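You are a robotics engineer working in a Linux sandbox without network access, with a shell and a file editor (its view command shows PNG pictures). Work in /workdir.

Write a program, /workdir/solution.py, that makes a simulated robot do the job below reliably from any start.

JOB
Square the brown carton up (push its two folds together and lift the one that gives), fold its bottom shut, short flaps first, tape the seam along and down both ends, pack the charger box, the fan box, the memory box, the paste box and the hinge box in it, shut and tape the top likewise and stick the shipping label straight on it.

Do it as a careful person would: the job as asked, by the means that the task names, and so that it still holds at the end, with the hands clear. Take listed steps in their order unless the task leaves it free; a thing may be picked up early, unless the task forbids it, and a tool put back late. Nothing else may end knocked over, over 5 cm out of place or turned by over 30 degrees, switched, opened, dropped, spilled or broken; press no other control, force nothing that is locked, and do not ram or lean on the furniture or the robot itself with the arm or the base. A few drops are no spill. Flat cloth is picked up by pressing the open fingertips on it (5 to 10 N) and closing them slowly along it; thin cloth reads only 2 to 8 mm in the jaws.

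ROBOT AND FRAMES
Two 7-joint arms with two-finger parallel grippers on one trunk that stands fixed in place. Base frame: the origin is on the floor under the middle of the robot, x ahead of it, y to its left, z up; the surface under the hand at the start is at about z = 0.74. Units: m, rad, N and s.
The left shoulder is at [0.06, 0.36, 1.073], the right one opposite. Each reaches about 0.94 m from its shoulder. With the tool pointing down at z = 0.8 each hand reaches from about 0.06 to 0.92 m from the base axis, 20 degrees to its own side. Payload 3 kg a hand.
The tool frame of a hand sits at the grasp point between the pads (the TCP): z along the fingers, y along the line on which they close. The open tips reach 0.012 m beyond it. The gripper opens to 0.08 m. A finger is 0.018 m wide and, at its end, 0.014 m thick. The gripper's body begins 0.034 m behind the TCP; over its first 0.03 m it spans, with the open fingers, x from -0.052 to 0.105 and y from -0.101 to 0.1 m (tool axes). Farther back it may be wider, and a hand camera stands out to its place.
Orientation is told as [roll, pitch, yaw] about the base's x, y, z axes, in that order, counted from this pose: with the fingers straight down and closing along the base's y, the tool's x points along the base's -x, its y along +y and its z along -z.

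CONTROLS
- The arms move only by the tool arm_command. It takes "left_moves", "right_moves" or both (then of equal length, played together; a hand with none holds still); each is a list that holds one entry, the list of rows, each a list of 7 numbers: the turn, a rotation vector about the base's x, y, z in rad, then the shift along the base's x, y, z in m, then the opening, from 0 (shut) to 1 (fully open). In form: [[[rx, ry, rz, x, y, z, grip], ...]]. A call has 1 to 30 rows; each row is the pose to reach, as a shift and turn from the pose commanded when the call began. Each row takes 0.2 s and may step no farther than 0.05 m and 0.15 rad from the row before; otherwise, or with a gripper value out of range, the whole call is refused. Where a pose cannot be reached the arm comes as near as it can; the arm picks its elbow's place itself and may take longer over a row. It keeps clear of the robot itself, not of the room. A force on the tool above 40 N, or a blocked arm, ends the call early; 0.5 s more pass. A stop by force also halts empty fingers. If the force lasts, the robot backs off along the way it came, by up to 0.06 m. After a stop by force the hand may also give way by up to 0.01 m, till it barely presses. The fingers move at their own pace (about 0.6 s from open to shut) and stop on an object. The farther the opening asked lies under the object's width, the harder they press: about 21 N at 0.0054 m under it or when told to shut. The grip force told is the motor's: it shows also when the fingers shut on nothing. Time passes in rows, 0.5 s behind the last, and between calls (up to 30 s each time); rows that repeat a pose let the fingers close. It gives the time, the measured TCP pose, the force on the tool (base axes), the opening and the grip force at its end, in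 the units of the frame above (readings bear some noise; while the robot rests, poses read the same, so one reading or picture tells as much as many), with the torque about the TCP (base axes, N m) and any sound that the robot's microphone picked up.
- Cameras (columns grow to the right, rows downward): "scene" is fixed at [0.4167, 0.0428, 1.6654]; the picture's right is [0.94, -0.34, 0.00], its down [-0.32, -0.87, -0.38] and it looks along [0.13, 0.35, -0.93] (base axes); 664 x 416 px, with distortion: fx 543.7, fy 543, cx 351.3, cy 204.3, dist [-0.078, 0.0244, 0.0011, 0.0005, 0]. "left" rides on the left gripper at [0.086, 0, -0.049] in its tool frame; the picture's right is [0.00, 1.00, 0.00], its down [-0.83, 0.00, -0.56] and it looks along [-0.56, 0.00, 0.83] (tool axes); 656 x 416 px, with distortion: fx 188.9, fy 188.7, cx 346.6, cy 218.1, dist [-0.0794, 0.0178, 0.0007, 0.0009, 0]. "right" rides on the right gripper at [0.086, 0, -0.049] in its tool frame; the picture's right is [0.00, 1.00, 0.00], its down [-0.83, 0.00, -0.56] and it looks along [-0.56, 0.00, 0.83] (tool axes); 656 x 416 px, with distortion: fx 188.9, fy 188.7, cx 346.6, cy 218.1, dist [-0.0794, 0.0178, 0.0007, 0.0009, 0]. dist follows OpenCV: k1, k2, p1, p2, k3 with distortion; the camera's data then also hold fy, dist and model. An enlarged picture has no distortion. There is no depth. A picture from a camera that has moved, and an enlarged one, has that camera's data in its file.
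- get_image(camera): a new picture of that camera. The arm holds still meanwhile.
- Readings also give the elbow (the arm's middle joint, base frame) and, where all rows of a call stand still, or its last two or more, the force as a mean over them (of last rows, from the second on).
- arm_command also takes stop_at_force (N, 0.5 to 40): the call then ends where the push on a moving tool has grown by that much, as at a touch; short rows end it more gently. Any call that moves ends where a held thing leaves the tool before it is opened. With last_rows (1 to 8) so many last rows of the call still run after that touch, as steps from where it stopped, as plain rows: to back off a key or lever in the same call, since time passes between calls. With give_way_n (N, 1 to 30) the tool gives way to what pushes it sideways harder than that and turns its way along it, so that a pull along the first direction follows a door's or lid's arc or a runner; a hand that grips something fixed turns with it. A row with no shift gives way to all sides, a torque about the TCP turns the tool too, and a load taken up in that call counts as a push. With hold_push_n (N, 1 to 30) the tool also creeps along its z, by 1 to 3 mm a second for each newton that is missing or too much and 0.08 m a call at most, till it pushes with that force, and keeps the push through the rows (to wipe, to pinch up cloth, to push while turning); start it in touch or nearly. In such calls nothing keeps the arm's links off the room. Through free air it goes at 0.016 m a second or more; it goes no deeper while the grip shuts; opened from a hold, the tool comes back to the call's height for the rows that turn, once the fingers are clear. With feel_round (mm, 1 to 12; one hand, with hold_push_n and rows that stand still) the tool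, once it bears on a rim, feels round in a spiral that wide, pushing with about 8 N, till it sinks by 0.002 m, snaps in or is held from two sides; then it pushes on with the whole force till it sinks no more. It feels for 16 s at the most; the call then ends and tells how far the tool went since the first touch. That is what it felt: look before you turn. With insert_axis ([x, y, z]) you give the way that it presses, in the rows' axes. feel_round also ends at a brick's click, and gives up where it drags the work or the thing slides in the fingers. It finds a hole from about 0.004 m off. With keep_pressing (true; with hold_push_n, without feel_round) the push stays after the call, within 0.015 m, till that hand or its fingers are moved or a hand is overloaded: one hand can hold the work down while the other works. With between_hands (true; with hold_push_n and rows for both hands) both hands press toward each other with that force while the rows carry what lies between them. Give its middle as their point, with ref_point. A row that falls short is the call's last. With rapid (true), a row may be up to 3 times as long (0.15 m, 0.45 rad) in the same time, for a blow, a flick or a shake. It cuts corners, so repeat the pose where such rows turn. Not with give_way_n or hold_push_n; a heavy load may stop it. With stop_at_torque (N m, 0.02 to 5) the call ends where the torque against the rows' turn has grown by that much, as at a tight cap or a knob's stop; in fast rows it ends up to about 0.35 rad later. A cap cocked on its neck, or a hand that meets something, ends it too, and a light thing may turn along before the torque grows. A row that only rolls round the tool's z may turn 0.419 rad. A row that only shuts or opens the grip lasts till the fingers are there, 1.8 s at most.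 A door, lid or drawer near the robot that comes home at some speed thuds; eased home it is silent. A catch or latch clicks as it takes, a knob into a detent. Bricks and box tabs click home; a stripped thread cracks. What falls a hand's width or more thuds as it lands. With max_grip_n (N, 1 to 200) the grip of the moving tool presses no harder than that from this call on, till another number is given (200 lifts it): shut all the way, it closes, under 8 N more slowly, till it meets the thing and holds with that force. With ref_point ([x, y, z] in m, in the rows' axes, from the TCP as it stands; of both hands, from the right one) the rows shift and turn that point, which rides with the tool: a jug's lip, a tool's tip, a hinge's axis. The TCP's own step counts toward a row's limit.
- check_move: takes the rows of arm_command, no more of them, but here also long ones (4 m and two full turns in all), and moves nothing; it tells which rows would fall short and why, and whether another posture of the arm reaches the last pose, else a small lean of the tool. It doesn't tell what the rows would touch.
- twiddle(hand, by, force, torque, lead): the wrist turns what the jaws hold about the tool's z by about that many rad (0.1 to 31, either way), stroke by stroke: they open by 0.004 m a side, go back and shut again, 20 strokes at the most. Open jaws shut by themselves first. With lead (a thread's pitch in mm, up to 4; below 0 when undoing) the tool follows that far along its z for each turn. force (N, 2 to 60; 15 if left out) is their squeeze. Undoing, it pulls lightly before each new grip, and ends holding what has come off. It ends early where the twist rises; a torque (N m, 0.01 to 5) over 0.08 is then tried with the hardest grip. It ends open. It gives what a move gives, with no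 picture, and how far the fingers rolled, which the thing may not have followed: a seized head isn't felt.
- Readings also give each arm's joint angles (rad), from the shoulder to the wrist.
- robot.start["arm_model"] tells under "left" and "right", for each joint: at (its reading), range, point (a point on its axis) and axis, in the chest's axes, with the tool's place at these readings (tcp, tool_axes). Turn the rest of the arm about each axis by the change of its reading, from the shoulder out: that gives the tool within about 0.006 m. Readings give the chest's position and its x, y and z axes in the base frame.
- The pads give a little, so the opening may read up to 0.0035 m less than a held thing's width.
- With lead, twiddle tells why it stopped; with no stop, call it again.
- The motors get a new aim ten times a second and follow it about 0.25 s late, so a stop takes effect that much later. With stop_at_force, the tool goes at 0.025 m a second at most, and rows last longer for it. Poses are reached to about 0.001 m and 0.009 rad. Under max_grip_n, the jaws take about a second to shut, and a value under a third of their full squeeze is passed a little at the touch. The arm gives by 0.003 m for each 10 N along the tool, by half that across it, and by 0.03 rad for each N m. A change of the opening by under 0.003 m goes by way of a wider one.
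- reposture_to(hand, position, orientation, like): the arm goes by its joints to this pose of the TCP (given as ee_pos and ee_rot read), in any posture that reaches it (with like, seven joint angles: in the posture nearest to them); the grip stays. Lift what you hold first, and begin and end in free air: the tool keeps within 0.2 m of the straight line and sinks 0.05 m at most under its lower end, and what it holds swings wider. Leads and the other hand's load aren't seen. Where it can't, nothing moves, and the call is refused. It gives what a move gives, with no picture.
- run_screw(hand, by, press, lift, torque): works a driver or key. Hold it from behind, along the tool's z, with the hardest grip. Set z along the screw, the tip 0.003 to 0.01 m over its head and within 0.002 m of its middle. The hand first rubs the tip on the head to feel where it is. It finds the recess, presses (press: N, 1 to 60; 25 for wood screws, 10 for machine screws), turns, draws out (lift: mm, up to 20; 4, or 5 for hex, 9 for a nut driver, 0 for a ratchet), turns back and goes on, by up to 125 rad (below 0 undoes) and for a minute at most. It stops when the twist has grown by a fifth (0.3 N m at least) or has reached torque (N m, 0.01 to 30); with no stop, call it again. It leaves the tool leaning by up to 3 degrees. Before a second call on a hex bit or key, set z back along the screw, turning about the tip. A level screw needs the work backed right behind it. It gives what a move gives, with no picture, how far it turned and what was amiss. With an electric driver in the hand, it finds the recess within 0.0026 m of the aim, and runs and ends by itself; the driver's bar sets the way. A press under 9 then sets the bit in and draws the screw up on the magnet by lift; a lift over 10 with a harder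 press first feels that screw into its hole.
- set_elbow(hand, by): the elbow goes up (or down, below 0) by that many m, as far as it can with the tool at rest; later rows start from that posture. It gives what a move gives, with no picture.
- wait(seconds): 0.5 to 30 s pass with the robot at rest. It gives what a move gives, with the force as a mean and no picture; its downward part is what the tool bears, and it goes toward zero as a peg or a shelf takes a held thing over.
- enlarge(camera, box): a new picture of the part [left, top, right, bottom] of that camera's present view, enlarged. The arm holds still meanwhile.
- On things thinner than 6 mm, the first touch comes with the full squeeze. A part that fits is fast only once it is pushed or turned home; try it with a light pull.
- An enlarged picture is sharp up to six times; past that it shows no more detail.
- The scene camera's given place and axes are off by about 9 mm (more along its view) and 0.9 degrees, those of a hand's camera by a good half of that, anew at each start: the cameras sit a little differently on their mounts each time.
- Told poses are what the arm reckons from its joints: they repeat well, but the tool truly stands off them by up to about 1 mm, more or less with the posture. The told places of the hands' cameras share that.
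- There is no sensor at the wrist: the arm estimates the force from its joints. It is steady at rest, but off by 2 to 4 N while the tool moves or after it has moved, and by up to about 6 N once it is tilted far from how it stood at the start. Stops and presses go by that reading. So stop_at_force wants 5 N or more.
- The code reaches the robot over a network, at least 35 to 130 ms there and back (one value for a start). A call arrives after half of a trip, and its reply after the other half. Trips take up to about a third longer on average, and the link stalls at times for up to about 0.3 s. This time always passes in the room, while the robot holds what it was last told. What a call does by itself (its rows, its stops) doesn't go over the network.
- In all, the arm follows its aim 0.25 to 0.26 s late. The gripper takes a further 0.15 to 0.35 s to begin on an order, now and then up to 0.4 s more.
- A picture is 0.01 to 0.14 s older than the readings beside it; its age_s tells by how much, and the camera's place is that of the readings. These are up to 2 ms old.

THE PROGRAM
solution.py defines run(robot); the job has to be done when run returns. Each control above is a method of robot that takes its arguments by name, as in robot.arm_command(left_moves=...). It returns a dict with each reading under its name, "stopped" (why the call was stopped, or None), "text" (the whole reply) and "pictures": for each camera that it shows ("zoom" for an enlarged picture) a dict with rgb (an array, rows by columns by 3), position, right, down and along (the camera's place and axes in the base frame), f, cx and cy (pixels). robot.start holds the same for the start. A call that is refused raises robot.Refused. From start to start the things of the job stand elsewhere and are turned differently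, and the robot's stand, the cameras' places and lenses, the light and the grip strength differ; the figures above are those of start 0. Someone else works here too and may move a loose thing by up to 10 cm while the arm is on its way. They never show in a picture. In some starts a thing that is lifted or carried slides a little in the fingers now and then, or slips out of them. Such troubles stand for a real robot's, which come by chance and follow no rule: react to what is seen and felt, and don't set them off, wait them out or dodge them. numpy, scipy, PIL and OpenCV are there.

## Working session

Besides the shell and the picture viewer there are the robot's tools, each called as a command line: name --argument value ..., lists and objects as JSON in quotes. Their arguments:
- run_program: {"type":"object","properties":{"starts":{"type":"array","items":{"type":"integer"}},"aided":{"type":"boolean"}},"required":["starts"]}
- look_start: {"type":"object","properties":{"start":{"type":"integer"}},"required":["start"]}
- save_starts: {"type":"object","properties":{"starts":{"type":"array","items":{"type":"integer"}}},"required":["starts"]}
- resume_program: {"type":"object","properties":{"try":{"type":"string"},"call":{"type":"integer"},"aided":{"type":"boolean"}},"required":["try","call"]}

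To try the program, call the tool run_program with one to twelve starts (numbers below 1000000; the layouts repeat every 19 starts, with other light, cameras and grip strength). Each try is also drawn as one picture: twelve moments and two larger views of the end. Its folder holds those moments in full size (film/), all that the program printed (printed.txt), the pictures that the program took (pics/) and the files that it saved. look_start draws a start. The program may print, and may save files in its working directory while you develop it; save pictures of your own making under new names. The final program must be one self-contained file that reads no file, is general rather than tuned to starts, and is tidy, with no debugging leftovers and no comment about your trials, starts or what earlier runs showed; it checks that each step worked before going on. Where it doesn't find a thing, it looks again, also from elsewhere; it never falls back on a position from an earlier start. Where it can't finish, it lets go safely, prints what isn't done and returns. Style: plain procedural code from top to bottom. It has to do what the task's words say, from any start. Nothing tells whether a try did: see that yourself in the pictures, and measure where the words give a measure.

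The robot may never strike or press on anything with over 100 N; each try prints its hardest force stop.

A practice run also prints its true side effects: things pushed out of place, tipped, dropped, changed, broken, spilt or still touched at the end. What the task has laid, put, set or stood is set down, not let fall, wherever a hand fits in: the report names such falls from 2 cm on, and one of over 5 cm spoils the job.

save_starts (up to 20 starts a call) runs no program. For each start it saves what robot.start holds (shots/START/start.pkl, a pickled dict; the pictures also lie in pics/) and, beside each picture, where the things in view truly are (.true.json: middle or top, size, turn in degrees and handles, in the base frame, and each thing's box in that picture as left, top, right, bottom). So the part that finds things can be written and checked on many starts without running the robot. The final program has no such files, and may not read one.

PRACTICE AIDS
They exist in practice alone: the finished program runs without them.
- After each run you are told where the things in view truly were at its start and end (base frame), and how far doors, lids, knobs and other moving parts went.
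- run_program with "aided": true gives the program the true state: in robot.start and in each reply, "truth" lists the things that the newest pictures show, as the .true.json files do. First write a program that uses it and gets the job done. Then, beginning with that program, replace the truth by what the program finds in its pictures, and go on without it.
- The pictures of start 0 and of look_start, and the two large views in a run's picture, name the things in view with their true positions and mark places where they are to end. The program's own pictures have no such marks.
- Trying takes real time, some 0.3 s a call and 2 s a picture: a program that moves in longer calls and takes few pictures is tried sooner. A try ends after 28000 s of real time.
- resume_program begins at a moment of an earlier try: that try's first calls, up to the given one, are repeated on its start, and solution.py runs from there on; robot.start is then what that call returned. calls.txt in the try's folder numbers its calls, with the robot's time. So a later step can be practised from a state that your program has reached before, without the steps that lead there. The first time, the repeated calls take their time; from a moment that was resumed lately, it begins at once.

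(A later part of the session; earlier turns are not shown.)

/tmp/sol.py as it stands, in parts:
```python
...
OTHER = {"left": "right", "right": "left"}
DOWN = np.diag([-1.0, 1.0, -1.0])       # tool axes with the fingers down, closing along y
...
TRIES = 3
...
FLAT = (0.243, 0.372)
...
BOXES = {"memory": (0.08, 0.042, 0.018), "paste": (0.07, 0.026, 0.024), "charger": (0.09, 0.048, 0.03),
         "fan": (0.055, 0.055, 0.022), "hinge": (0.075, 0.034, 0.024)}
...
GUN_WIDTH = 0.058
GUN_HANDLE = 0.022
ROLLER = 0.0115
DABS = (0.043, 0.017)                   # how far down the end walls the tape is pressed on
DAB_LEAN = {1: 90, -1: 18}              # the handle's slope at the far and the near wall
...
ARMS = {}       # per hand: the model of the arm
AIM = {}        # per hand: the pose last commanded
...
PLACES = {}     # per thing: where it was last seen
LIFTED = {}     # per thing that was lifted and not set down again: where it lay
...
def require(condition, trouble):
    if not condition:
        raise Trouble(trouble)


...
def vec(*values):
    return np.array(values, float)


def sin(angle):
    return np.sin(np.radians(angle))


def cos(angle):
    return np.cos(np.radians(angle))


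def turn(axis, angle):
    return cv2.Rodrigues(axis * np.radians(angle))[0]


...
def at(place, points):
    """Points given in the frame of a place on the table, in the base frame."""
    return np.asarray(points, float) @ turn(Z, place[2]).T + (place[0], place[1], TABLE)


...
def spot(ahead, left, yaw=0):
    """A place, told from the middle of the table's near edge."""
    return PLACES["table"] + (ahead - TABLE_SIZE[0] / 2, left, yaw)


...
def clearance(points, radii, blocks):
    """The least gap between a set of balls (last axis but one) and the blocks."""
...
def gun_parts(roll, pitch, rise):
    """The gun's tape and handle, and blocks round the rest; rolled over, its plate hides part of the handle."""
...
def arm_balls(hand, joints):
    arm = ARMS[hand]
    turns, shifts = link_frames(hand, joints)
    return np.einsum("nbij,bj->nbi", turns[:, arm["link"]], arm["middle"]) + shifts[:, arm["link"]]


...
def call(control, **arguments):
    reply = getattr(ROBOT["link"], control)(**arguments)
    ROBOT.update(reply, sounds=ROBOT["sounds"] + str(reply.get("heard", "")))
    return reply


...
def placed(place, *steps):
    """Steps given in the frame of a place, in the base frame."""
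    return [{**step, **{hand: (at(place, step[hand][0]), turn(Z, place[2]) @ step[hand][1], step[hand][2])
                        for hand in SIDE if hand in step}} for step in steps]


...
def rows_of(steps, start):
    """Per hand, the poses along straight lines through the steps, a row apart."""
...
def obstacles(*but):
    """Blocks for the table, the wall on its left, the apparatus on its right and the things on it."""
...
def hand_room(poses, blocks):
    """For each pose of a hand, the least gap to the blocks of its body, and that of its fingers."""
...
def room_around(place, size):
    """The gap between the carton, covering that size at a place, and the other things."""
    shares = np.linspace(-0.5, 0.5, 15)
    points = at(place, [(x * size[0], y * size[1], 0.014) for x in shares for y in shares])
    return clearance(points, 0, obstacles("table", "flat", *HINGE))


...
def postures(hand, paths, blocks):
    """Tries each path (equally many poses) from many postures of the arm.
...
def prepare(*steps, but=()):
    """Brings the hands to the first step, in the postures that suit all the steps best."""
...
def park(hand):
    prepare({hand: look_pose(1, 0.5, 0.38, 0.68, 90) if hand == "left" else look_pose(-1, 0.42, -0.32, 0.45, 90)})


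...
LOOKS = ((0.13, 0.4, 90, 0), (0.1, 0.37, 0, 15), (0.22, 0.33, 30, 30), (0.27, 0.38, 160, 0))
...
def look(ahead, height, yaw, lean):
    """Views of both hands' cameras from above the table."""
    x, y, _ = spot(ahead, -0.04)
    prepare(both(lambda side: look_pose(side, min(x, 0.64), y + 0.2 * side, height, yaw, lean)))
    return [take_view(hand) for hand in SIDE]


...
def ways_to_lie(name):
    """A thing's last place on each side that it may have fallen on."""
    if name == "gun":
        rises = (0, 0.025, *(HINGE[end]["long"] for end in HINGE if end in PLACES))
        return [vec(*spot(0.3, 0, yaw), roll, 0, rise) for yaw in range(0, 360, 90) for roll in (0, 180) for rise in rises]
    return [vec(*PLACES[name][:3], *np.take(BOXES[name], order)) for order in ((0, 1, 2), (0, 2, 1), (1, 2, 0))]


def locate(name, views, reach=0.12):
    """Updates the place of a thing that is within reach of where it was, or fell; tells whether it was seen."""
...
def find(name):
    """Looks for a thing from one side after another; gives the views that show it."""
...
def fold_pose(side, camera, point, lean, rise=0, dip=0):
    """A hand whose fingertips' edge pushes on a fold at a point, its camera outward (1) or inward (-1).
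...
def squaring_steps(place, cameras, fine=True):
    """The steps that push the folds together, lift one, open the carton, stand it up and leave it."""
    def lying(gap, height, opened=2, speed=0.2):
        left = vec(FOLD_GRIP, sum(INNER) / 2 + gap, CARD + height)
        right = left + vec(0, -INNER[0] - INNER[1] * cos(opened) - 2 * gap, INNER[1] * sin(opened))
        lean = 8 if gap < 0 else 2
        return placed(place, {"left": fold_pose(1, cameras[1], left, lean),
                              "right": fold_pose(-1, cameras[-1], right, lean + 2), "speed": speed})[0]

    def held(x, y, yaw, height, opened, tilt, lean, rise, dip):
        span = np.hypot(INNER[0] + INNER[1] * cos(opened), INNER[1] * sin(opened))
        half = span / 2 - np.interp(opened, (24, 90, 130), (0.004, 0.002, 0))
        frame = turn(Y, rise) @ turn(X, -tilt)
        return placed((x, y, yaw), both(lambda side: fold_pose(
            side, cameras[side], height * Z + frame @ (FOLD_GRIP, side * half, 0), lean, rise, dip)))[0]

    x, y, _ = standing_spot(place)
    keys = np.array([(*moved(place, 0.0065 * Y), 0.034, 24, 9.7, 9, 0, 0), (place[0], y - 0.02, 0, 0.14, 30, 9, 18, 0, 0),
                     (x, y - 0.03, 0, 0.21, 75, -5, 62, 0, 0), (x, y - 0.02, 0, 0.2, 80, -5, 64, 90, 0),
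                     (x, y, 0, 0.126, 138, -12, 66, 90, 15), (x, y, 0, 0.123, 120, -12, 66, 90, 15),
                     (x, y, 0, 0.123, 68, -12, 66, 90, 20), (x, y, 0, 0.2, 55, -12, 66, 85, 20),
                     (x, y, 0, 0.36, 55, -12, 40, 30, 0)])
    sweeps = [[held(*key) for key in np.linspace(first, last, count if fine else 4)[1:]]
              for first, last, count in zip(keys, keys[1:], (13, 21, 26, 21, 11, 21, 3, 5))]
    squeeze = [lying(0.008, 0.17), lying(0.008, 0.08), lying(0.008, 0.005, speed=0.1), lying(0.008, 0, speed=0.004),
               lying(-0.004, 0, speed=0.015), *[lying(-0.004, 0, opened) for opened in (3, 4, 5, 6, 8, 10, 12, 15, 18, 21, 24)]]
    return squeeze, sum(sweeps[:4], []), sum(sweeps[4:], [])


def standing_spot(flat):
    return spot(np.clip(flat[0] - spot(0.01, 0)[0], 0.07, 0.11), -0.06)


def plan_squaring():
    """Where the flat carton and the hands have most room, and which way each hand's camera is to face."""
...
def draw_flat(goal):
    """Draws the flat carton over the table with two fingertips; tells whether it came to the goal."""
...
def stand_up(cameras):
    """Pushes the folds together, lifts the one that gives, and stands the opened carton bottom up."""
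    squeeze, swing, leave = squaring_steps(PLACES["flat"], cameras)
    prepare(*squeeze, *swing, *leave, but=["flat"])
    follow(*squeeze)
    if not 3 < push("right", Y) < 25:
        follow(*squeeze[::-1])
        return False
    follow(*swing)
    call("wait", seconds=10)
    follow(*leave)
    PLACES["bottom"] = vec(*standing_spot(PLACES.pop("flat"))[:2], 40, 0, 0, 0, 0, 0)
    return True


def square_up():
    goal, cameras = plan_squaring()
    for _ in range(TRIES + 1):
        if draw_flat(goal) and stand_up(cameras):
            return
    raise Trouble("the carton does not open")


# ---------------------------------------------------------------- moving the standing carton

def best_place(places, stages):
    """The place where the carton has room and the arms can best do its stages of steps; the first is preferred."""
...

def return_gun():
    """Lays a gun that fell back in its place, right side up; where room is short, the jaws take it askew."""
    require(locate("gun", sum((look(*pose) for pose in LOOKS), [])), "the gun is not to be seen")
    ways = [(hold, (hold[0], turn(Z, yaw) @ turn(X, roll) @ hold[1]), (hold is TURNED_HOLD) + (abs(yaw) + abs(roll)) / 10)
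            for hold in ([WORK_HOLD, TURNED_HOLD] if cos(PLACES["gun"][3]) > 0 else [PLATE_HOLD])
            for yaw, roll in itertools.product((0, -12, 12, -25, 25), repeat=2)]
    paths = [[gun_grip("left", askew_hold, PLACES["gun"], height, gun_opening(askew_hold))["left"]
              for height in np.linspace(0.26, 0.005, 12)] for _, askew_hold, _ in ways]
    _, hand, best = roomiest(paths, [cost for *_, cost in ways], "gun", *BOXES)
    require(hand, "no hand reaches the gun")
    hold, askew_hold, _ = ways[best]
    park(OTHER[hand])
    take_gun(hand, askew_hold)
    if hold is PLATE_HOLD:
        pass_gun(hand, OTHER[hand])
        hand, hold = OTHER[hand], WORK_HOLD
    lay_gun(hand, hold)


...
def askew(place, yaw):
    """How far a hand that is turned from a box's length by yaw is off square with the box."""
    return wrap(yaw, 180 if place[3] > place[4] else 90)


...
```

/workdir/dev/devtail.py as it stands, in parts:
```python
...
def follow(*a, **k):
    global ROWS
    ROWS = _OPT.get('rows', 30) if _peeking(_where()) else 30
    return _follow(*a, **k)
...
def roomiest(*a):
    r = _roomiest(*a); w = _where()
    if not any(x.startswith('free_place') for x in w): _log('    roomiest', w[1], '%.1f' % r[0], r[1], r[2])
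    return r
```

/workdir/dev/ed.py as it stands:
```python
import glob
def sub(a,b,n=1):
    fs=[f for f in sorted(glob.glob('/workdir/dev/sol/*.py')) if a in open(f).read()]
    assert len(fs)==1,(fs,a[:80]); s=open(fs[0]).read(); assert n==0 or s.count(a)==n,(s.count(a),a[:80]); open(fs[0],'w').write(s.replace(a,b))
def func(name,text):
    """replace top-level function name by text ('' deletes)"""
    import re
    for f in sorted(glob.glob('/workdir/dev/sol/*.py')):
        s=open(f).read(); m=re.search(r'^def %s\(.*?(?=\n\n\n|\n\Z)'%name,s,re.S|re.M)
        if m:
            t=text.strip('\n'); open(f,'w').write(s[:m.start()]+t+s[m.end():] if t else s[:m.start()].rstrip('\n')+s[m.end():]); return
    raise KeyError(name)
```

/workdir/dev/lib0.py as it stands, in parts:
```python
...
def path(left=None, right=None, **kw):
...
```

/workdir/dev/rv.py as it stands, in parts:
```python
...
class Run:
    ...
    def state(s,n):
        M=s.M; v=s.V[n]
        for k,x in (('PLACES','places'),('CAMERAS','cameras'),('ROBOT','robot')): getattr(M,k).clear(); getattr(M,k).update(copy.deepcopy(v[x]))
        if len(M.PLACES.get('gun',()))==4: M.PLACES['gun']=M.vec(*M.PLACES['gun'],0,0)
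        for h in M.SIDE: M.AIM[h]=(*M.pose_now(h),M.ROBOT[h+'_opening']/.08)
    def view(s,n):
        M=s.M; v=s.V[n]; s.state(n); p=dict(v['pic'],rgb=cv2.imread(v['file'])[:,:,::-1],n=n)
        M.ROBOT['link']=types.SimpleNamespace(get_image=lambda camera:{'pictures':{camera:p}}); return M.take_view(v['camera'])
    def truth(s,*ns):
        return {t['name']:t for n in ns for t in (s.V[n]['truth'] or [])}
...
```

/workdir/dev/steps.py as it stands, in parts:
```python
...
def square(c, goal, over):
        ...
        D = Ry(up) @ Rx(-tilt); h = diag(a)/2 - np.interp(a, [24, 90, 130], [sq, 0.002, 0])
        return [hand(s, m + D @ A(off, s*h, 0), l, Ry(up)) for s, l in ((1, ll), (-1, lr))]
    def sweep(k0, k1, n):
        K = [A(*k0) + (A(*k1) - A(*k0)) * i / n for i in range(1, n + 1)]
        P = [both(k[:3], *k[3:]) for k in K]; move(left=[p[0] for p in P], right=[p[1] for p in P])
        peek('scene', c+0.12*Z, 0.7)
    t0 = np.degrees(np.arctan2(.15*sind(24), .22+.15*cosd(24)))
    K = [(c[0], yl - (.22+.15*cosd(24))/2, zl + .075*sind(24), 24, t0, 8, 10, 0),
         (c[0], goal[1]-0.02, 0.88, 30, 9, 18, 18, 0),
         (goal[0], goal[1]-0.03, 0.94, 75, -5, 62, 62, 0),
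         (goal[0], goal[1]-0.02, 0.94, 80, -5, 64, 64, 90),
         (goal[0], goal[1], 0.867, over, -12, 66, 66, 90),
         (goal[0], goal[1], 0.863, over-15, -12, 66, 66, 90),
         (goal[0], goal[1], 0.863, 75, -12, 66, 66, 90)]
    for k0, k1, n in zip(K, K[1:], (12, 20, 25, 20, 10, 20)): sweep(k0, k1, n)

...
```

```bash
cd /workdir; cat > /tmp/a.py <<'EOF'
import sys; sys.path.insert(0,'/workdir/dev')
from rv import *
R=Run('059_start62'); M=R.M; R.state(max(n for n in R.V if n<33)); globals().update({k:v for k,v in M.__dict__.items() if not k.startswith('__')})
a=ARMS['left']; own=(a['link']>0)&(a['link']<7)
for cam in (-1,1):
    sq,sw,lv=squaring_steps(PLACES['flat'],{1:cam,-1:1}); steps=[*sq,*sw,*lv]
    poses=rows_of([dict(s,speed=.2) for s in steps],{**AIM,**steps[0]})['left']; path=poses[:-1:2]+poses[-1:]
    (c,),(t,)=postures('left',[path],obstacles('flat'))
    print('cam',cam,'hand room',hand_room(path,obstacles('flat'))[0].min())
    for i in np.argsort(c)[:6]:
        B=arm_balls('left',t[i]); m=np.minimum(t[i]-a['range'][:,0],a['range'][:,1]-t[i])
        k=np.argmin([np.linalg.norm(p[0]-(0.3589, 0.269, 0.9674))+abs(p[1][2,2])*.1 for p in path])
        print('%.2f'%c[i],t[i][0],'at stop',t[i][k],'wall %.3f'%clearance(B[:,own],a['radius'][own],obstacles()[1:2]).min(),'margin %.3f q%d row %d'%(m.min(),m.min(0).argmin()+1,m.min(1).argmin()))
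places = [spot(*p) for p in itertools.product((0.05, 0.08, 0.11,.14,.17), np.arange(-0.1, 0.03, 0.02), (0, -12))]
print(np.array([room_around(p,FLAT) for p in places]).reshape(5,-1)*1000//1)
EOF
python3 /tmp/a.py
```

```text
cam -1 hand room 0.00845005235252139
9.95 [ 2.329  1.004 -2.088  3.008  1.017  1.096  0.877] at stop [ 2.232 -0.223 -2.516  2.533  0.821  1.743  1.914] wall 0.030 margin 0.022 q4 row 1
162.75 [ 0.427 -0.713 -0.59   3.037 -0.501  0.762  1.907] at stop [ 0.582  0.289 -0.858  2.498  0.957  1.99   1.741] wall -0.029 margin 0.000 q4 row 0
180.80 [-2.635  0.748  2.446  3.037 -0.6    0.797  1.975] at stop [-2.476 -0.322  2.2    2.494  0.971  2.021  1.721] wall -0.046 margin 0.000 q4 row 0
214.52 [-2.862  0.671  2.757  3.037 -0.308  0.718  1.776] at stop [-2.679 -0.254  2.403  2.503  0.941  1.955  1.763] wall -0.003 margin 0.000 q1 row 0
232.66 [ 0.001 -0.643  0.008  3.037  0.062  0.695  1.531] at stop [-0.451  0.186  0.171  2.523  0.864  1.811  1.862] wall 0.030 margin 0.000 q4 row 0
234.28 [ 0.075 -0.645 -0.097  3.037 -0.037  0.694  1.596] at stop [-0.118  0.187 -0.161  2.517  0.888  1.854  1.831] wall 0.030 margin 0.000 q4 row 0
cam 1 hand room -0.010044784375717836
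9.89 [ 2.33   1.004 -2.088  3.008  1.017  1.096 -2.265] at stop [ 2.233 -0.223 -2.517  2.533  0.822  1.743 -1.228] wall 0.030 margin 0.022 q4 row 1
163.00 [ 0.427 -0.714 -0.59   3.037 -0.501  0.762 -1.235] at stop [ 0.582  0.289 -0.858  2.498  0.957  1.99  -1.401] wall -0.029 margin 0.000 q4 row 0
176.06 [ 0.503 -0.745 -0.69   3.037 -0.595  0.795 -1.17 ] at stop [ 0.666  0.322 -0.942  2.494  0.971  2.021 -1.42 ] wall -0.046 margin 0.000 q4 row 0
181.22 [-2.634  0.748  2.446  3.037 -0.6    0.797 -1.166] at stop [-2.477 -0.321  2.201  2.494  0.97   2.021 -1.42 ] wall -0.046 margin 0.000 q4 row 0
211.87 [ 0.261 -0.668 -0.362  3.037 -0.287  0.715 -1.379] at stop [ 0.293  0.222 -0.569  2.508  0.922  1.918 -1.354] wall 0.030 margin 0.000 q4 row 0
214.99 [-2.862  0.671  2.757  3.037 -0.307  0.718 -1.365] at stop [-2.679 -0.254  2.403  2.503  0.941  1.955 -1.378] wall -0.003 margin 0.000 q1 row 0
[[ 11.  14.  12.  34.  23.  51.  35.  57.  35.  49.  15.  31.  -5.  11.]
 [-15.   9. -13.  19.  -2.  21.  11.  32.  31.  43.  14.  24.  -6.   4.]
 [-15. -11. -15.  -7. -14.  -4.   6.   7.  25.  18.  13.  17.  -7.   0.]
 [-15. -15. -15. -15. -13. -15.   4. -12.  16.  -3.  12.  -1.  -7.  -7.]
 [-15. -15. -15. -15. -15. -15.  -5. -12.  -5.  -5.  -5.  -5.  -7. -12.]]
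```

```bash
cd /workdir; sed -n 215,320p dev/sol/50_carton.py; W=190 N=90 dev/lg.sh '059_start50' 11 | grep -v " rp look\|fit gun q[0-9] \|let_go" | tail -62
```

```text
    normal = face * (cos(angle) * outward + sin(angle) * Z)
    point = ((HALF[kind] + out - radius * sin(angle)) * outward + (HINGE[end][kind] + lift + radius * cos(angle)) * Z
             + CARD / 2 * normal)
    return fingertip(point, normal, tool, opening, np.sign(-outward @ tool[:, 1]) if kind == "short" else 0)


def short_flap_steps(end, spread):
    def pose(side, angle, lift=0, out=0):
        return flap_pose(side, end, "short", angle, 1, np.interp(angle, (60, 130), (0.047, 0.035)),
                         np.interp(angle, (-20, 30, 90, 150), (8, 20, 20, 14)), np.clip(0.7 + angle / 60, 0, 1), lift, out)

    out = 0.01 + FLAP * sin(spread)
    fold = [both(pose, angle) for angle in np.linspace(-20, 151, 16)]
    return ([both(pose, -20, 0.09, out), both(pose, -20, -0.01, out), *fold],
            [both(pose, 125), both(pose, 90), both(pose, 80, 0.1)])


def long_flap_steps(end, spread):
    def pose(side, angle, lift=0, out=0):
        return flap_pose(side, end, "long", angle, 1, np.interp(angle, (45, 75), (0.06, 0.038)),
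                         np.interp(angle, (-20, 0, 60), (15, 25, 45)), 0.4, lift, out)

    out = 0.005 + FLAP * sin(spread)
    fold = [both(pose, angle) for angle in (*range(-20, 91, 5), 94, 98)]
    return ([both(pose, -20, 0.09, out), both(pose, -20, -0.02, out), *fold],
            [both(pose, 90), both(pose, 70), both(pose, 45), both(pose, 20, 0.08)])


def spread_steps(kind, angle):
    def pose(side, angle, lift=0):
        lean = np.interp(angle, (-80, -25), (0 if kind == "short" else 12, 24))
        return flap_pose(side, "top", kind, angle, -1, np.interp(angle, (-70, -30), (0.059, 0.065)), lean, 0.5, lift)

    bend = [both(pose, now) for now in np.linspace(angle + 12, SPREAD[kind], 9)]
    return [both(pose, angle + 12, 0.09), *bend], [both(pose, -60), both(pose, -40, 0.01), both(pose, -40, 0.1)]


def flaps_show(views, end, kind, angle):
    """How much of a flap of that kind shows at that angle, from 0 to 1."""
    place = PLACES[end].copy()
    place[FLAPS[kind]] = angle
    parts = shape(end, place)
    walls = np.vstack(parts[:4])
    behind = [walls, *parts[FLAPS["long"]]] if kind == "short" else [walls]
    return max(shows(views, end, [flap], behind) for flap in parts[FLAPS[kind]])


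def fold_short_flaps(end):
    """Folds the short flaps far in and holds them till their creases keep them level."""
    move_carton(end, work_spot(end))
    for _ in range(TRIES):
        fold, leave = short_flap_steps(end, max(-PLACES[end][FLAPS["short"]].min(), 0))
        push_flaps(end, fold, 22, leave)
        PLACES[end][FLAPS["short"]] = 90
        if flaps_show(find(end), end, "short", 0) < 0.45:
            return
    PLACES[end][FLAPS["short"]] = 0
    raise Trouble("the short flaps do not stay down")


def fold_shut(end):
    """Folds the short flaps, then the long ones, which stay leaning in till they are taped."""
    if PLACES[end][FLAPS["short"]].min() < AJAR:
        fold_short_flaps(end)
    else:
        find(end)
    fold, leave = long_flap_steps(end, max(-PLACES[end][FLAPS["long"]].min(), 0))
    require(push_flaps(end, fold, 10, leave) < 0.004, "the long flaps do not shut")
    PLACES[end][FLAPS["long"]] = AJAR


def push_flaps(end, bend, seconds, leave):
    """Bends two flaps, holds them and leaves; tells how far above the first step of leaving the hands were held."""
    bend, leave = placed(PLACES[end], *bend), placed(PLACES[end], *leave)
    prepare(*bend, *leave)
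    follow(*bend)
    call("wait", seconds=seconds)
    gap = max(pose_now(hand)[0][2] - leave[0][hand][0][2] for hand in SIDE)
    follow(*leave)
    return gap


def spread_flaps(kind):
    bend, leave = spread_steps(kind, PLACES["top"][FLAPS[kind]].max())
    push_flaps("top", bend, 1, leave)
    PLACES["top"][FLAPS[kind]] = SPREAD[kind] / 2


def open_for_packing():
    """Stands the carton on its taped bottom, crosswise, with its flaps spread out of the hands' way."""
    places = list(itertools.product((0.085, 0.1, 0.12), (-0.03, -0.055, -0.08, -0.01)))
    pinch, (long, short) = pinch_steps("top", -22), (spread_steps(kind, 0)[0][::3] for kind in ("long", "short"))
    goal = best_place([spot(*place) for place in places], lambda place: [
        placed(place, clasp_step(0.06, 180, -28, 0.01)), placed(place, *long), placed(place, *pinch)])
    for _ in range(TRIES):
        if "bottom" in PLACES:
            find("bottom")
            turn_over(goal)
    require("top" in PLACES, "the carton cannot be held")
    find("top")
    if PLACES["top"][FLAPS["long"]].max() > -30:
        spread_flaps("long")
    PLACES["packing"] = best_place([spot(*place, 90) for place in places], lambda place: [placed(place, *pinch, *short)])
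    move_carton("top", PLACES["packing"])
    spread_flaps("short")
== 059_start50
    locate True top (0.4812,0.1344,11.2,0.1,81.7,80.7,53.4,53.8) ERR(0,0) -0.8 bbf=90 btf=53 bw=90 ftf=53 lbf=90 ltf=87 lw=90 rtf=89 
    locate True gun (0.5020,-0.1118,9.5,0.0,0.0,0.0) ERR(-1,-1) -0.5  
#371 t852 rp tape_shut:7 l q(0.5,-0.3,-0.0,2.6,0.0,0.8,-2.5) dq0.03
#373 t856 rp take_gun:3<tape_shut:8 r q(0.5,-0.3,-0.0,2.6,-0.2,0.5,0.5) dq0.01
#375 t859 mv take_gun:4 |r e(-1,0,1) F(-2,0,-1) o47.6
#377 t861 mv take_gun:6 |r F(-1,0,0) o47.6
#378 t862 mv take_gun:7 |r F(0,0,0) o47.6
#379 t864 mv take_gun:8 |r e(-1,-1,0) F(-2,-1,4) o21.8
#380 t867 mv take_gun:13 |r F(-2,1,-6) o21.8
#381 t870 mv take_gun:13 |r e(1,0,0) F(0,-1,1) o0.0 STOPPED stopped in row 9 (right hand): the held thing left the tool; the commanded pose is now the measured one [heard: thud]
TROUBLE follow<follow<take_gun stopped in row 9 (right hand): the held thing left the tool; the commanded pose is now the measured one
    locate True gun (0.4360,-0.2179,69.8,177.7,-2.4) ERR(-2,0) 0.8  
    roomiest return_gun:8 1.1 right 0
#409 t930 rp park:1<return_gun:11 l q(0.0,-0.1,-0.0,1.3,-0.0,2.0,-1.6) dq0.05
#411 t937 rp take_gun:3<return_gun:12 r q(-0.4,-0.8,0.5,2.9,0.9,1.0,1.4) dq0.04
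#413 t939 mv take_gun:4 |r e(1,0,0) F(0,-1,0) o47.6
#415 t941 mv take_gun:6 |r e(1,0,0) F(-2,0,2) o47.6
#416 t943 mv take_gun:7 |r F(-2,0,0) o47.6
#417 t944 mv take_gun:8 |r F(-2,0,0) o21.8
#418 t946 mv take_gun:13 |r e(0,0,-1) F(-1,0,-5) o21.8
#419 t948 mv take_gun:13 |r F(-1,0,-4) o21.8
#420 t953 rp pass_gun:6<return_gun:14 l q(0.2,-0.4,-0.1,2.2,1.3,1.4,1.3) dq0.01
#421 t958 rp pass_gun:6<return_gun:14 r q(0.4,-0.3,0.1,2.1,1.3,1.1,-1.7) dq0.03
#423 t966 mv pass_gun:7 |l F(4,-1,-3) o64.0
#424 t967 mv pass_gun:8 |l e(1,0,0) F(5,-2,-4) o21.8
#425 t969 mv pass_gun:10 |r F(-1,-1,1) o63.6
#426 t972 mv pass_gun:11 |r e(1,0,0) F(-2,-2,-1) o63.6
#427 t975 rp park:1<pass_gun:12 r q(0.1,-0.6,0.0,2.4,0.0,1.4,-1.5) dq0.03
#429 t980 rp lay_gun:5<return_gun:16 l q(1.0,0.2,-0.0,1.9,-0.4,0.9,1.3) dq0.06
#431 t984 mv lay_gun:6 |l e(0,0,2) F(-1,1,1) o0.0 STOPPED stopped in row 8 (left hand): the held thing left the tool; the commanded pose is now the measured one
TROUBLE follow<follow<lay_gun<return_gun stopped in row 8 (left hand): the held thing left the tool; the commanded pose is now the measured one
    locate True gun (0.5118,-0.2164,-0.0,185.8,-15.4) ERR(1,-14) -0.0  
    roomiest return_gun:8 0.3 left 0
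#460 t1046 rp park:1<return_gun:11 r q(0.1,-0.6,0.0,2.4,0.0,1.4,-1.5) dq0.00
#462 t1050 rp take_gun:3<return_gun:12 l q(1.0,0.3,0.1,1.8,-0.8,1.0,-1.5) dq0.04
#464 t1052 mv take_gun:4 |l e(-1,0,1) F(0,2,1) o47.8
TROUBLE require<look_closely<take_gun<return_gun the gun has moved
    locate True gun (0.5112,-0.2224,-3.1,184.7,-14.4) ERR(0,-20) -3.1  
    roomiest return_gun:8 0.3 left 0
#494 t1115 rp park:1<return_gun:11 r q(0.1,-0.6,0.0,2.4,0.0,1.4,-1.5) dq0.01
#496 t1118 rp take_gun:3<return_gun:12 l q(1.0,0.3,0.1,1.8,-0.8,0.9,-1.6) dq0.04
#498 t1121 mv take_gun:4 |l e(-1,0,1) F(0,1,0) o47.8
TROUBLE require<look_closely<take_gun<return_gun the gun has moved
    locate True gun (0.5122,-0.2158,0.3,186.4,-15.8) ERR(1,-14) 0.3  
    roomiest return_gun:8 0.3 left 0
#528 t1181 rp park:1<return_gun:11 r q(0.1,-0.6,0.0,2.4,0.0,1.4,-1.5) dq0.00
#530 t1184 rp take_gun:3<return_gun:12 l q(1.0,0.3,0.1,1.8,-0.8,1.0,-1.5) dq0.05
#532 t1187 mv take_gun:4 |l F(-1,2,0) o47.8
TROUBLE require<look_closely<take_gun<return_gun the gun has moved
    locate True gun (0.5110,-0.2223,-3.1,184.0,-14.4) ERR(0,-20) -3.1  
    roomiest return_gun:8 0.3 left 0
#562 t1247 rp park:1<return_gun:11 r q(0.1,-0.6,0.0,2.4,0.0,1.4,-1.5) dq0.01
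#564 t1250 rp take_gun:3<return_gun:12 l q(1.0,0.3,0.1,1.9,-0.8,0.9,-1.6) dq0.02
#566 t1253 mv take_gun:4 |l e(0,0,1) F(0,1,0) o47.8
TROUBLE require<look_closely<take_gun<return_gun the gun has moved
    END 11 btf=53 bw=90 ftf=53 ltf=87 lw=90
RETURNED job 11
```

View /workdir/runs/059_start50/film.png

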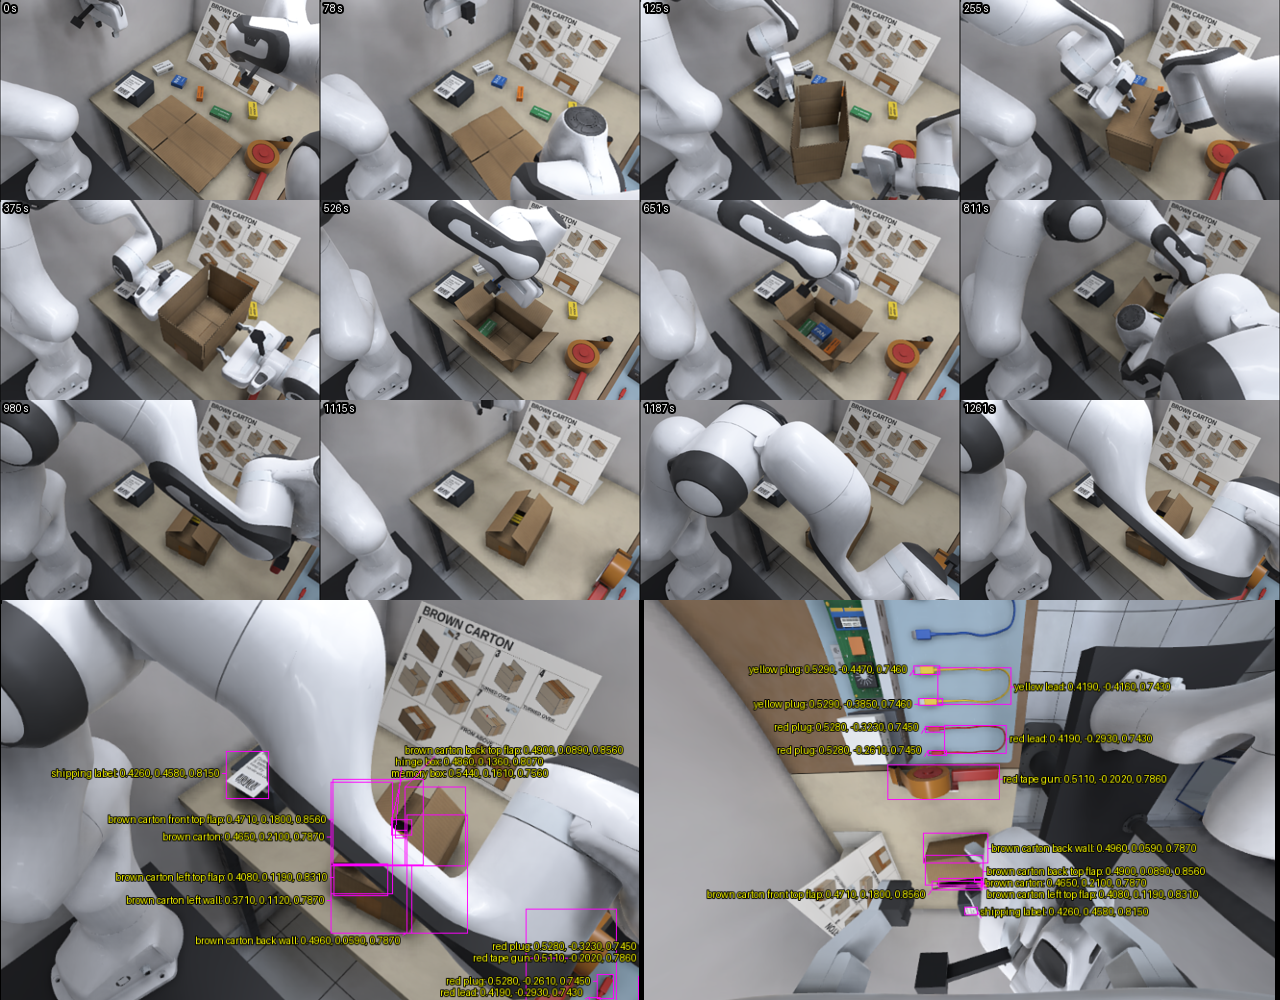

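```bash
cd /workdir; grep -n "def search" -A75 dev/sol/40_vision.py
```

```text
115:def search(views, name, guess, reach, yaws):
116-    """The place near a guess where the thing's outline best covers its colour, and only that."""
117-    corners = np.vstack(shape(name, guess))
118-    radius = np.linalg.norm(corners[:, :2] - guess[:2], axis=1).max() + np.ptp(corners[:, 2])
119-    cell = 0.003 if radius < 0.1 else 0.006
120-    height = corners[:, 2].mean() - TABLE
121-    grid = table_grid(guess, reach + radius + 0.03, cell, height)
122-    patch = table_grid(guess, radius + 0.03, cell, height)
123-    scores = 0
124-    for view in views:
125-        plan = sample(np.where(paint(view, lookalikes(name)), -1, likeness(view, name)), project(view, grid))
126-        pixels = project(view, patch)
127-        matches = []
128-        for yaw in yaws:
129-            inside = sample(paint(view, shape(name, vec(*guess[:2], yaw, *guess[3:]))), pixels)
130-            rim = cv2.dilate(inside, np.ones((7, 7), np.uint8)) - inside
131-            stencil = inside / max(inside.sum(), 1) - rim / max(rim.sum(), 1)
132-            matches.append(cv2.matchTemplate(plan, stencil.astype(np.float32), cv2.TM_CCORR))
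133-        scores = scores + np.array(matches)
134-    spots = grid[len(patch) // 2:-(len(patch) // 2), len(patch) // 2:-(len(patch) // 2), :2]
135-    scores[:, (np.abs(spots - PLACES["table"][:2]) > vec(*TABLE_SIZE) / 2 + (0, 0.1 * (name in LIFTED))).any(2)] = -np.inf
136-    k, i, j = np.unravel_index(scores.argmax(), scores.shape)
137-    return vec(*spots[i, j], yaws[k], *guess[3:])
138-
139-
140-def match_outline(view, name, parts, span):
141-    """Pairs points of the parts' outline with edges of the thing's colour up to span pixels away.
142-
143-    Gives each point's weights on the corners, its outward normal, its edge's pixel and the edge's strength.
144-    """
145-    count, first = sum(map(len, parts)), 0
146-    weights, normals = [], []
147-    for part in parts:
148-        pixels = project(view, part).astype(np.float32)
149-        hull = cv2.convexHull(pixels, returnPoints=False)[:, 0]
150-        for a, b in zip(hull, np.roll(hull, -1)):
151-            along = pixels[b] - pixels[a]
152-            n = int(min(np.hypot(*along) / 3, 16))
153-            for share in (np.arange(n) + 0.5) / max(n, 1):
154-                weights.append(np.bincount([first + a, first + b], [1 - share, share], count))
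155-                normals.append(vec(along[1], -along[0]) / np.hypot(*along))
156-        first += len(part)
157-    weights, normals = np.reshape(weights, (-1, count)), np.reshape(normals, (-1, 2))
158-    if not len(weights):
159-        return weights, normals, normals, np.zeros(0)
160-    pixels = project(view, weights @ np.vstack(parts))
161-    offsets = np.arange(-span - 2, span + 2.1, 0.5)
162-    lines = pixels[:, None] + offsets[:, None] * normals[:, None]
163-    like, rgb = sample(likeness(view, name), lines), sample(view["rgb"], lines)
164-    drop = np.maximum(like[:, :-8] + like[:, 2:-6] - like[:, 6:-2] - like[:, 8:], 0) / 4
165-    edge = drop * np.linalg.norm(rgb[:, 5:-3] - rgb[:, 3:-5], axis=2)
166-    offsets = offsets[4:-4]
167-    best = offsets[(drop * (1 - 0.3 * np.abs(offsets) / span)).argmax(1)]
168-    edge = edge ** 2 * (np.abs(offsets - best[:, None]) <= 2) + 1e-9
169-    found = pixels + normals * (edge @ offsets / edge.sum(1))[:, None]
170-    outer = sample(paint(view, parts), pixels + 2.5 * normals) == 0
171-    keep = outer & (sample(view["free"], lines).min(1) > 0.9)
172-    return weights[keep], normals[keep], found[keep], drop.max(1)[keep]
173-
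174-
175-def fit(views, guesses, calibrate=False, outline=shape):
176-    """Fits the things' outlines to the views, with the cameras' mounts if asked.
177-
178-    Gives, per thing, its place and the share of its outline that lies on an edge of its colour.
179-    """
180-    state = dict(guesses, **{hand: camera["mount"] for hand, camera in CAMERAS.items()})
181-    loose = dict.fromkeys(HINGE, (3, 8, 8, 8, 8)) | ({"gun": (15, 15, 0.02)} if "gun" in LIFTED else {})
182-    spread = {name: vec(0.03, 0.03, 15, *loose.get(name, 0 * place[3:])) for name, place in guesses.items()}
183-    spread.update({hand: calibrate * vec(0.005, 0.005, 0.005, 0.5, 0.5, 0.5) for hand in CAMERAS})
184-    start, scale = np.concatenate(list(state.values())), np.concatenate([spread[key] for key in state])
185-    cuts = np.cumsum([len(value) for value in state.values()])[:-1]
186-
187-    def unpack(change):
188-        values = start.copy()
189-        values[scale > 0] += change * scale[scale > 0]
190-        return dict(zip(state, np.split(values, cuts)))
```

```bash
cd /workdir/dev; python3 - <<'EOF'
from ed import *
sub('''        lean = 8 if gap < 0 else 2
        return placed(place, {"left": fold_pose(1, cameras[1], left, lean),
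                              "right": fold_pose(-1, cameras[-1], right, lean + 2), "speed": speed})[0]''',
'''        lean, rise = 8 if gap < 0 else 2, 120 * height
        return placed(place, {"left": fold_pose(1, cameras[1], left, lean, rise),
                              "right": fold_pose(-1, cameras[-1], right, lean + 2, rise), "speed": speed})[0]''')
sub('''    follow(*swing)
    call("wait", seconds=10)
    follow(*leave)
    PLACES["bottom"] = vec(*standing_spot(PLACES.pop("flat"))[:2], 40, 0, 0, 0, 0, 0)
    return True
''','''    PLACES["bottom"] = vec(*standing_spot(PLACES.pop("flat"))[:2], 40, 0, 0, 0, 0, 0)
    follow(*swing)
    call("wait", seconds=10)
    follow(*leave)
''')
sub('''        follow(*squeeze[::-1])
        return False
''','''        follow(*squeeze[::-1])
        return
''')
func('square_up','''
def square_up():
    if "flat" in PLACES:
        goal, cameras = plan_squaring()
        for _ in range(TRIES + 1):
            if "flat" in PLACES and draw_flat(goal):
                stand_up(cameras)
    require("bottom" in PLACES, "the carton does not open")
    find("bottom")
    require(abs(PLACES["bottom"][3]) < 20, "the carton does not stand square")
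''')
sub('''        return [vec(*spot(0.3, 0, yaw), roll, 0, rise) for yaw in range(0, 360, 90) for roll in (0, 180) for rise in rises]''',
'''        ways = [*itertools.product((0, 180), [0], rises), *GUN_ON_EDGE]
        return [vec(*spot(0.3, 0, yaw), *way) for yaw in range(0, 360, 90) for way in ways]''')
sub('''GUN_HANDLE = 0.022
''','''GUN_HANDLE = 0.022
GUN_ON_EDGE = ((90, -7, 0.017), (-90, -20, 0.021))      # its roll, pitch and rise on each edge
''')
sub('''def return_gun():
    """Lays a gun that fell back in its place, right side up; where room is short, the jaws take it askew."""
    require(locate("gun", sum((look(*pose) for pose in LOOKS), [])), "the gun is not to be seen")
''','''def tip_gun():
    """Pushes a gun that stands on edge over onto its plate."""
    place = PLACES["gun"]
    side, tape = np.sign(sin(place[3])), gun_parts(*place[3:])[0]
    top = vec(*tape.mean(0)[:2], tape[:, 2].max() - 0.007)
    shifts = [*np.linspace((0, -0.06, 0.22), (0, -0.06, 0), 7), *np.linspace((0, 0.04, 0), (0, 0.04, 0.22), 7)]
    ways = list(itertools.product(range(0, 360, 30), (0, -20, 20)))
    paths = [[(at(place, top + shift * (1, side, 1)), turn(Z, yaw) @ turn(Y, tilt) @ DOWN, 0) for shift in shifts]
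             for yaw, tilt in ways]
    _, hand, best = roomiest(paths, [abs(tilt) / 10 for _, tilt in ways], "gun", *BOXES)
    require(hand, "no hand reaches the gun")
    steps = [{hand: pose, "speed": speed} for pose, speed in zip(paths[best], [0.2] * 6 + [0.03] * 2 + [0.2] * 6)]
    park(OTHER[hand])
    prepare(*steps, but=["gun"])
    follow(*steps)


def return_gun():
    """Lays a gun that fell back in its place, right side up; where room is short, the jaws take it askew."""
    for _ in range(TRIES):
        require(locate("gun", sum((look(*pose) for pose in LOOKS), [])), "the gun is not to be seen")
        if abs(cos(PLACES["gun"][3])) > 0.5:
            break
        tip_gun()
''')
EOF
cd ..; sed -n 80,150p dev/devtail.py | cut -c1-260 | grep -n -i "resume\|state\|_patch" ; python3 /tmp/a.py | head -16 | cut -c1-190 | sed -n '1,3p;8,10p'; grep -h -A12 "^JOB 2 " runs/059*/log.txt | grep -m12 "locate" | cut -c1-120
cat > /tmp/b.py <<'EOF'
import sys; sys.path.insert(0,'/workdir/dev')
from rv import *
R=Run('059_start50'); M=R.M
ns=[n for n,v in R.V.items() if 436<n<460 and 'look' in v['where']]; print(ns)
V=[R.view(n) for n in ns]; M.LIFTED['gun']=M.PLACES['gun']
f=M.fit
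def fit(*a,**k):
    r=f(*a,**k)
    if r['gun'][1]>.45: print(r)
    return r
M.fit=fit; print(M.locate('gun',V),M.PLACES['gun'],R.truth(*ns)['red tape gun'])
EOF
python3 /tmp/b.py
```

```text
18:def _save(): _pk.dump({k: _D[k] for k in ('states', 'views', 'finds', 'start')}, open('dev.pkl', 'wb'))
23:    if j == _OPT['first'] and _STATE:
24:        s = _pk.loads(_b64.b64decode(_STATE)); _D['n'] = s['n']
27:        if '_patch' in globals(): _patch()
28:    _D['states'][j] = _copy.deepcopy({'n': _D['n'], 'PLACES': PLACES, 'CAMERAS': CAMERAS, 'AIM': AIM, 'LIFTED': LIFTED, 'TAPED': TAPED, 'ROBOT': {k: v for k, v in ROBOT.items() if k not in ('link', 'pictures', 'truth', 'text')}})
40:    if _STATE: p.start = _pk.loads(_b64.b64decode(_STATE))['start']
cam -1 hand room 0.00845005235252139
9.53 [ 2.022  0.86  -1.935  2.775  0.759  1.334  0.939] at stop [ 2.228 -0.224 -2.512  2.533  0.821  1.742  1.914] wall 0.030 margin 0.027 q4 row 17
92.03 [ 0.52  -0.425 -0.562  2.83  -0.2    1.048  1.748] at stop [ 0.198  0.21  -0.475  2.51   0.914  1.901  1.799] wall 0.030 margin 0.000 q4 row 14
cam 1 hand room -0.010044784375717836
9.46 [ 2.023  0.86  -1.936  2.775  0.759  1.334 -2.202] at stop [ 2.229 -0.223 -2.513  2.533  0.821  1.742 -1.227] wall 0.030 margin 0.027 q4 row 17
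83.55 [ 0.491 -0.418 -0.53   2.831 -0.185  1.045 -1.406] at stop [ 0.145  0.204 -0.422  2.511  0.909  1.892 -1.336] wall 0.030 margin 0.000 q4 row 14
    locate True bottom (0.4472,0.0761,41.4,-9.0,1.1,-0.9,1.5,2.8) ERR(11,9) 1.4 bbf=0 btf=0 bw=80 fbf=0 lbf=0 lw=100 rbf
    locate True bottom (0.4165,0.1589,40.9,-10.0,0.9,4.0,1.8,2.6) ERR(9,9) 0.9 bbf=0 btf=0 bw=79 fbf=0 lbf=0 ltf=0 lw=10
    locate True bottom (0.4188,0.0850,41.5,-9.4,0.1,-0.7,1.3,2.8) ERR(10,8) 0.5 bbf=0 btf=0 bw=80 fbf=0 lbf=0 lw=100 rbf
    locate True bottom (0.4680,0.1005,41.1,-10.7,-1.1,2.5,1.4,2.0) ERR(10,8) 0.1 bbf=0 bw=79 fbf=0 lbf=0 lw=101 rbf=0 rw
    locate True bottom (0.3720,0.1355,40.8,-10.5,-0.6,0.1,0.9,1.3) ERR(11,9) -0.2 bbf=0 bw=79 fbf=0 lbf=0 lw=101 rbf=0 r
    locate True bottom (0.4219,0.0911,40.9,-9.6,2.1,-1.0,2.4,1.3) ERR(11,10) 0.9 bbf=0 btf=0 bw=79 fbf=0 lbf=0 lw=101 rb
    locate True bottom (0.4215,0.1854,41.0,-10.7,-0.9,3.3,0.6,2.4) ERR(10,10) -0.0 bbf=0 btf=0 bw=79 fbf=0 lbf=0 lw=101 
    locate True bottom (0.4115,0.0924,40.5,-10.5,0.3,1.2,1.6,1.8) ERR(10,10) 0.5 bbf=0 bw=79 fbf=0 lbf=0 lw=101 rbf=0 rw
    locate True bottom (0.4113,0.1046,40.5,-10.6,0.2,0.6,1.4,1.6) ERR(10,10) 0.5 bbf=0 bw=79 fbf=0 lbf=0 lw=101 rbf=0 rw
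[443, 444, 448, 449, 453, 454, 458, 459]
{'gun': (array([  0.512,  -0.216,  -0.016, 185.823, -15.43 ,   0.016]), np.float64(0.4519230769230769))}
{'gun': (array([ 0.511, -0.204, -1.644, 87.786, -5.88 ,  0.015]), np.float64(0.6874003189792663))}
{'gun': (array([   0.51 ,   -0.208,   -2.004, -101.304,  -23.606,    0.02 ]), np.float64(0.495253164556962))}
True [ 0.511 -0.204 -1.644 87.786 -5.88   0.015] {'name': 'red tape gun', 'centre': [0.511, -0.202, 0.786], 'size': [0.307, 0.125, 0.058], 'yaw': 0.0, 'tilt': 90, 'foot_top_z': [0.706, 0.865], 'handles': [[0.42, -0.201, 0.758]]}
```

```bash
cd /workdir; cat > /tmp/a.py <<'EOF'
import sys; sys.path.insert(0,'/workdir/dev')
from rv import *
import inspect
R=Run('059_start62'); M=R.M; R.state(max(n for n in R.V if n<33)); globals().update({k:v for k,v in M.__dict__.items() if not k.startswith('__')})
a=ARMS['left']; own=(a['link']>0)&(a['link']<7); src=inspect.getsource(M.squaring_steps)
for name,subs in (('x.41',[('(place[0], y - 0.02','(max(place[0],.41), y - 0.02'),('(x, y - 0.03','(max(x,.39), y - 0.03')]),('rise12',[('30, 9, 18, 0, 0','30, 9, 18, 12, 0'),('62, 0, 0','62, 12, 0')]),('rise18',[('30, 9, 18, 0, 0','30, 9, 18, 18, 0'),('62, 0, 0','62, 18, 0')])):
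  s=src
  for x,y in subs: assert x in s; s=s.replace(x,y)
  exec(s)
  for dx in (0,.015):
    sq,sw,lv=squaring_steps(PLACES['flat']+(dx,0,0),{1:-1,-1:1}); steps=[*sq,*sw,*lv]
    poses=rows_of([dict(s,speed=.2) for s in steps],{**AIM,**steps[0]})['left']; path=poses[:-1:2]+poses[-1:]
    (c,),(t,)=postures('left',[path],obstacles('flat'))
    for i in np.argsort(c)[:2]:
        B=arm_balls('left',t[i]); m=np.minimum(t[i]-a['range'][:,0],a['range'][:,1]-t[i])
        print(name,dx,'%.2f'%c[i],t[i][0],'wall %.3f'%clearance(B[:,own],a['radius'][own],obstacles()[1:2]).min(),'margin %.3f q%d row %d'%(m.min(),m.min(0).argmin()+1,m.min(1).argmin()), (m[:24:2,3]*100).round())
EOF
python3 /tmp/a.py
```

```text
x.41 0 4.78 [ 0.52  -0.425 -0.562  2.83  -0.2    1.048  1.748] wall 0.030 margin 0.016 q4 row 2 [21.  2. 22. 22. 22. 17. 11. 11. 12. 12. 13. 14.]
x.41 0 4.80 [ 0.539 -0.43  -0.583  2.83  -0.211  1.049  1.757] wall 0.030 margin 0.016 q4 row 2 [21.  2. 22. 22. 22. 17. 11. 11. 12. 12. 13. 13.]
x.41 0.015 2.86 [ 0.548 -0.373 -0.582  2.786 -0.18   1.04   1.732] wall 0.030 margin 0.063 q4 row 2 [25.  6. 24. 24. 24. 19. 13. 12. 12. 12. 13. 14.]
x.41 0.015 2.87 [ 0.573 -0.38  -0.609  2.786 -0.192  1.042  1.742] wall 0.030 margin 0.064 q4 row 2 [25.  6. 24. 24. 24. 19. 13. 11. 12. 12. 13. 14.]
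rise12 0 4.84 [ 0.52  -0.425 -0.562  2.83  -0.2    1.048  1.748] wall 0.030 margin 0.016 q4 row 2 [21.  2. 22. 22. 22. 14.  5.  4.  6.  7.  8.  9.]
rise12 0 4.86 [ 0.539 -0.43  -0.583  2.83  -0.211  1.049  1.757] wall 0.025 margin 0.016 q4 row 2 [21.  2. 22. 22. 22. 14.  5.  4.  6.  7.  8.  8.]
rise12 0.015 2.91 [ 0.548 -0.373 -0.582  2.786 -0.18   1.04   1.732] wall 0.030 margin 0.063 q4 row 2 [25.  6. 24. 24. 24. 16.  9.  9. 11. 11. 12. 12.]
rise12 0.015 2.93 [ 0.573 -0.38  -0.609  2.786 -0.192  1.042  1.742] wall 0.030 margin 0.064 q4 row 2 [25.  6. 24. 24. 24. 16.  9.  9. 11. 11. 12. 12.]
rise18 0 4.84 [ 0.52  -0.425 -0.562  2.83  -0.2    1.048  1.748] wall 0.030 margin 0.016 q4 row 2 [21.  2. 22. 22. 22. 13.  6.  9. 12. 13. 13. 13.]
rise18 0 4.87 [ 0.539 -0.43  -0.583  2.83  -0.211  1.049  1.757] wall 0.024 margin 0.016 q4 row 2 [21.  2. 22. 22. 22. 13.  6.  9. 12. 13. 13. 13.]
rise18 0.015 2.92 [ 0.548 -0.373 -0.582  2.786 -0.18   1.04   1.732] wall 0.030 margin 0.063 q4 row 2 [25.  6. 24. 24. 24. 16. 11. 14. 17. 17. 17. 17.]
rise18 0.015 2.93 [ 0.573 -0.38  -0.609  2.786 -0.192  1.042  1.742] wall 0.030 margin 0.064 q4 row 2 [25.  6. 24. 24. 24. 16. 11. 14. 17. 17. 17. 17.]
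```

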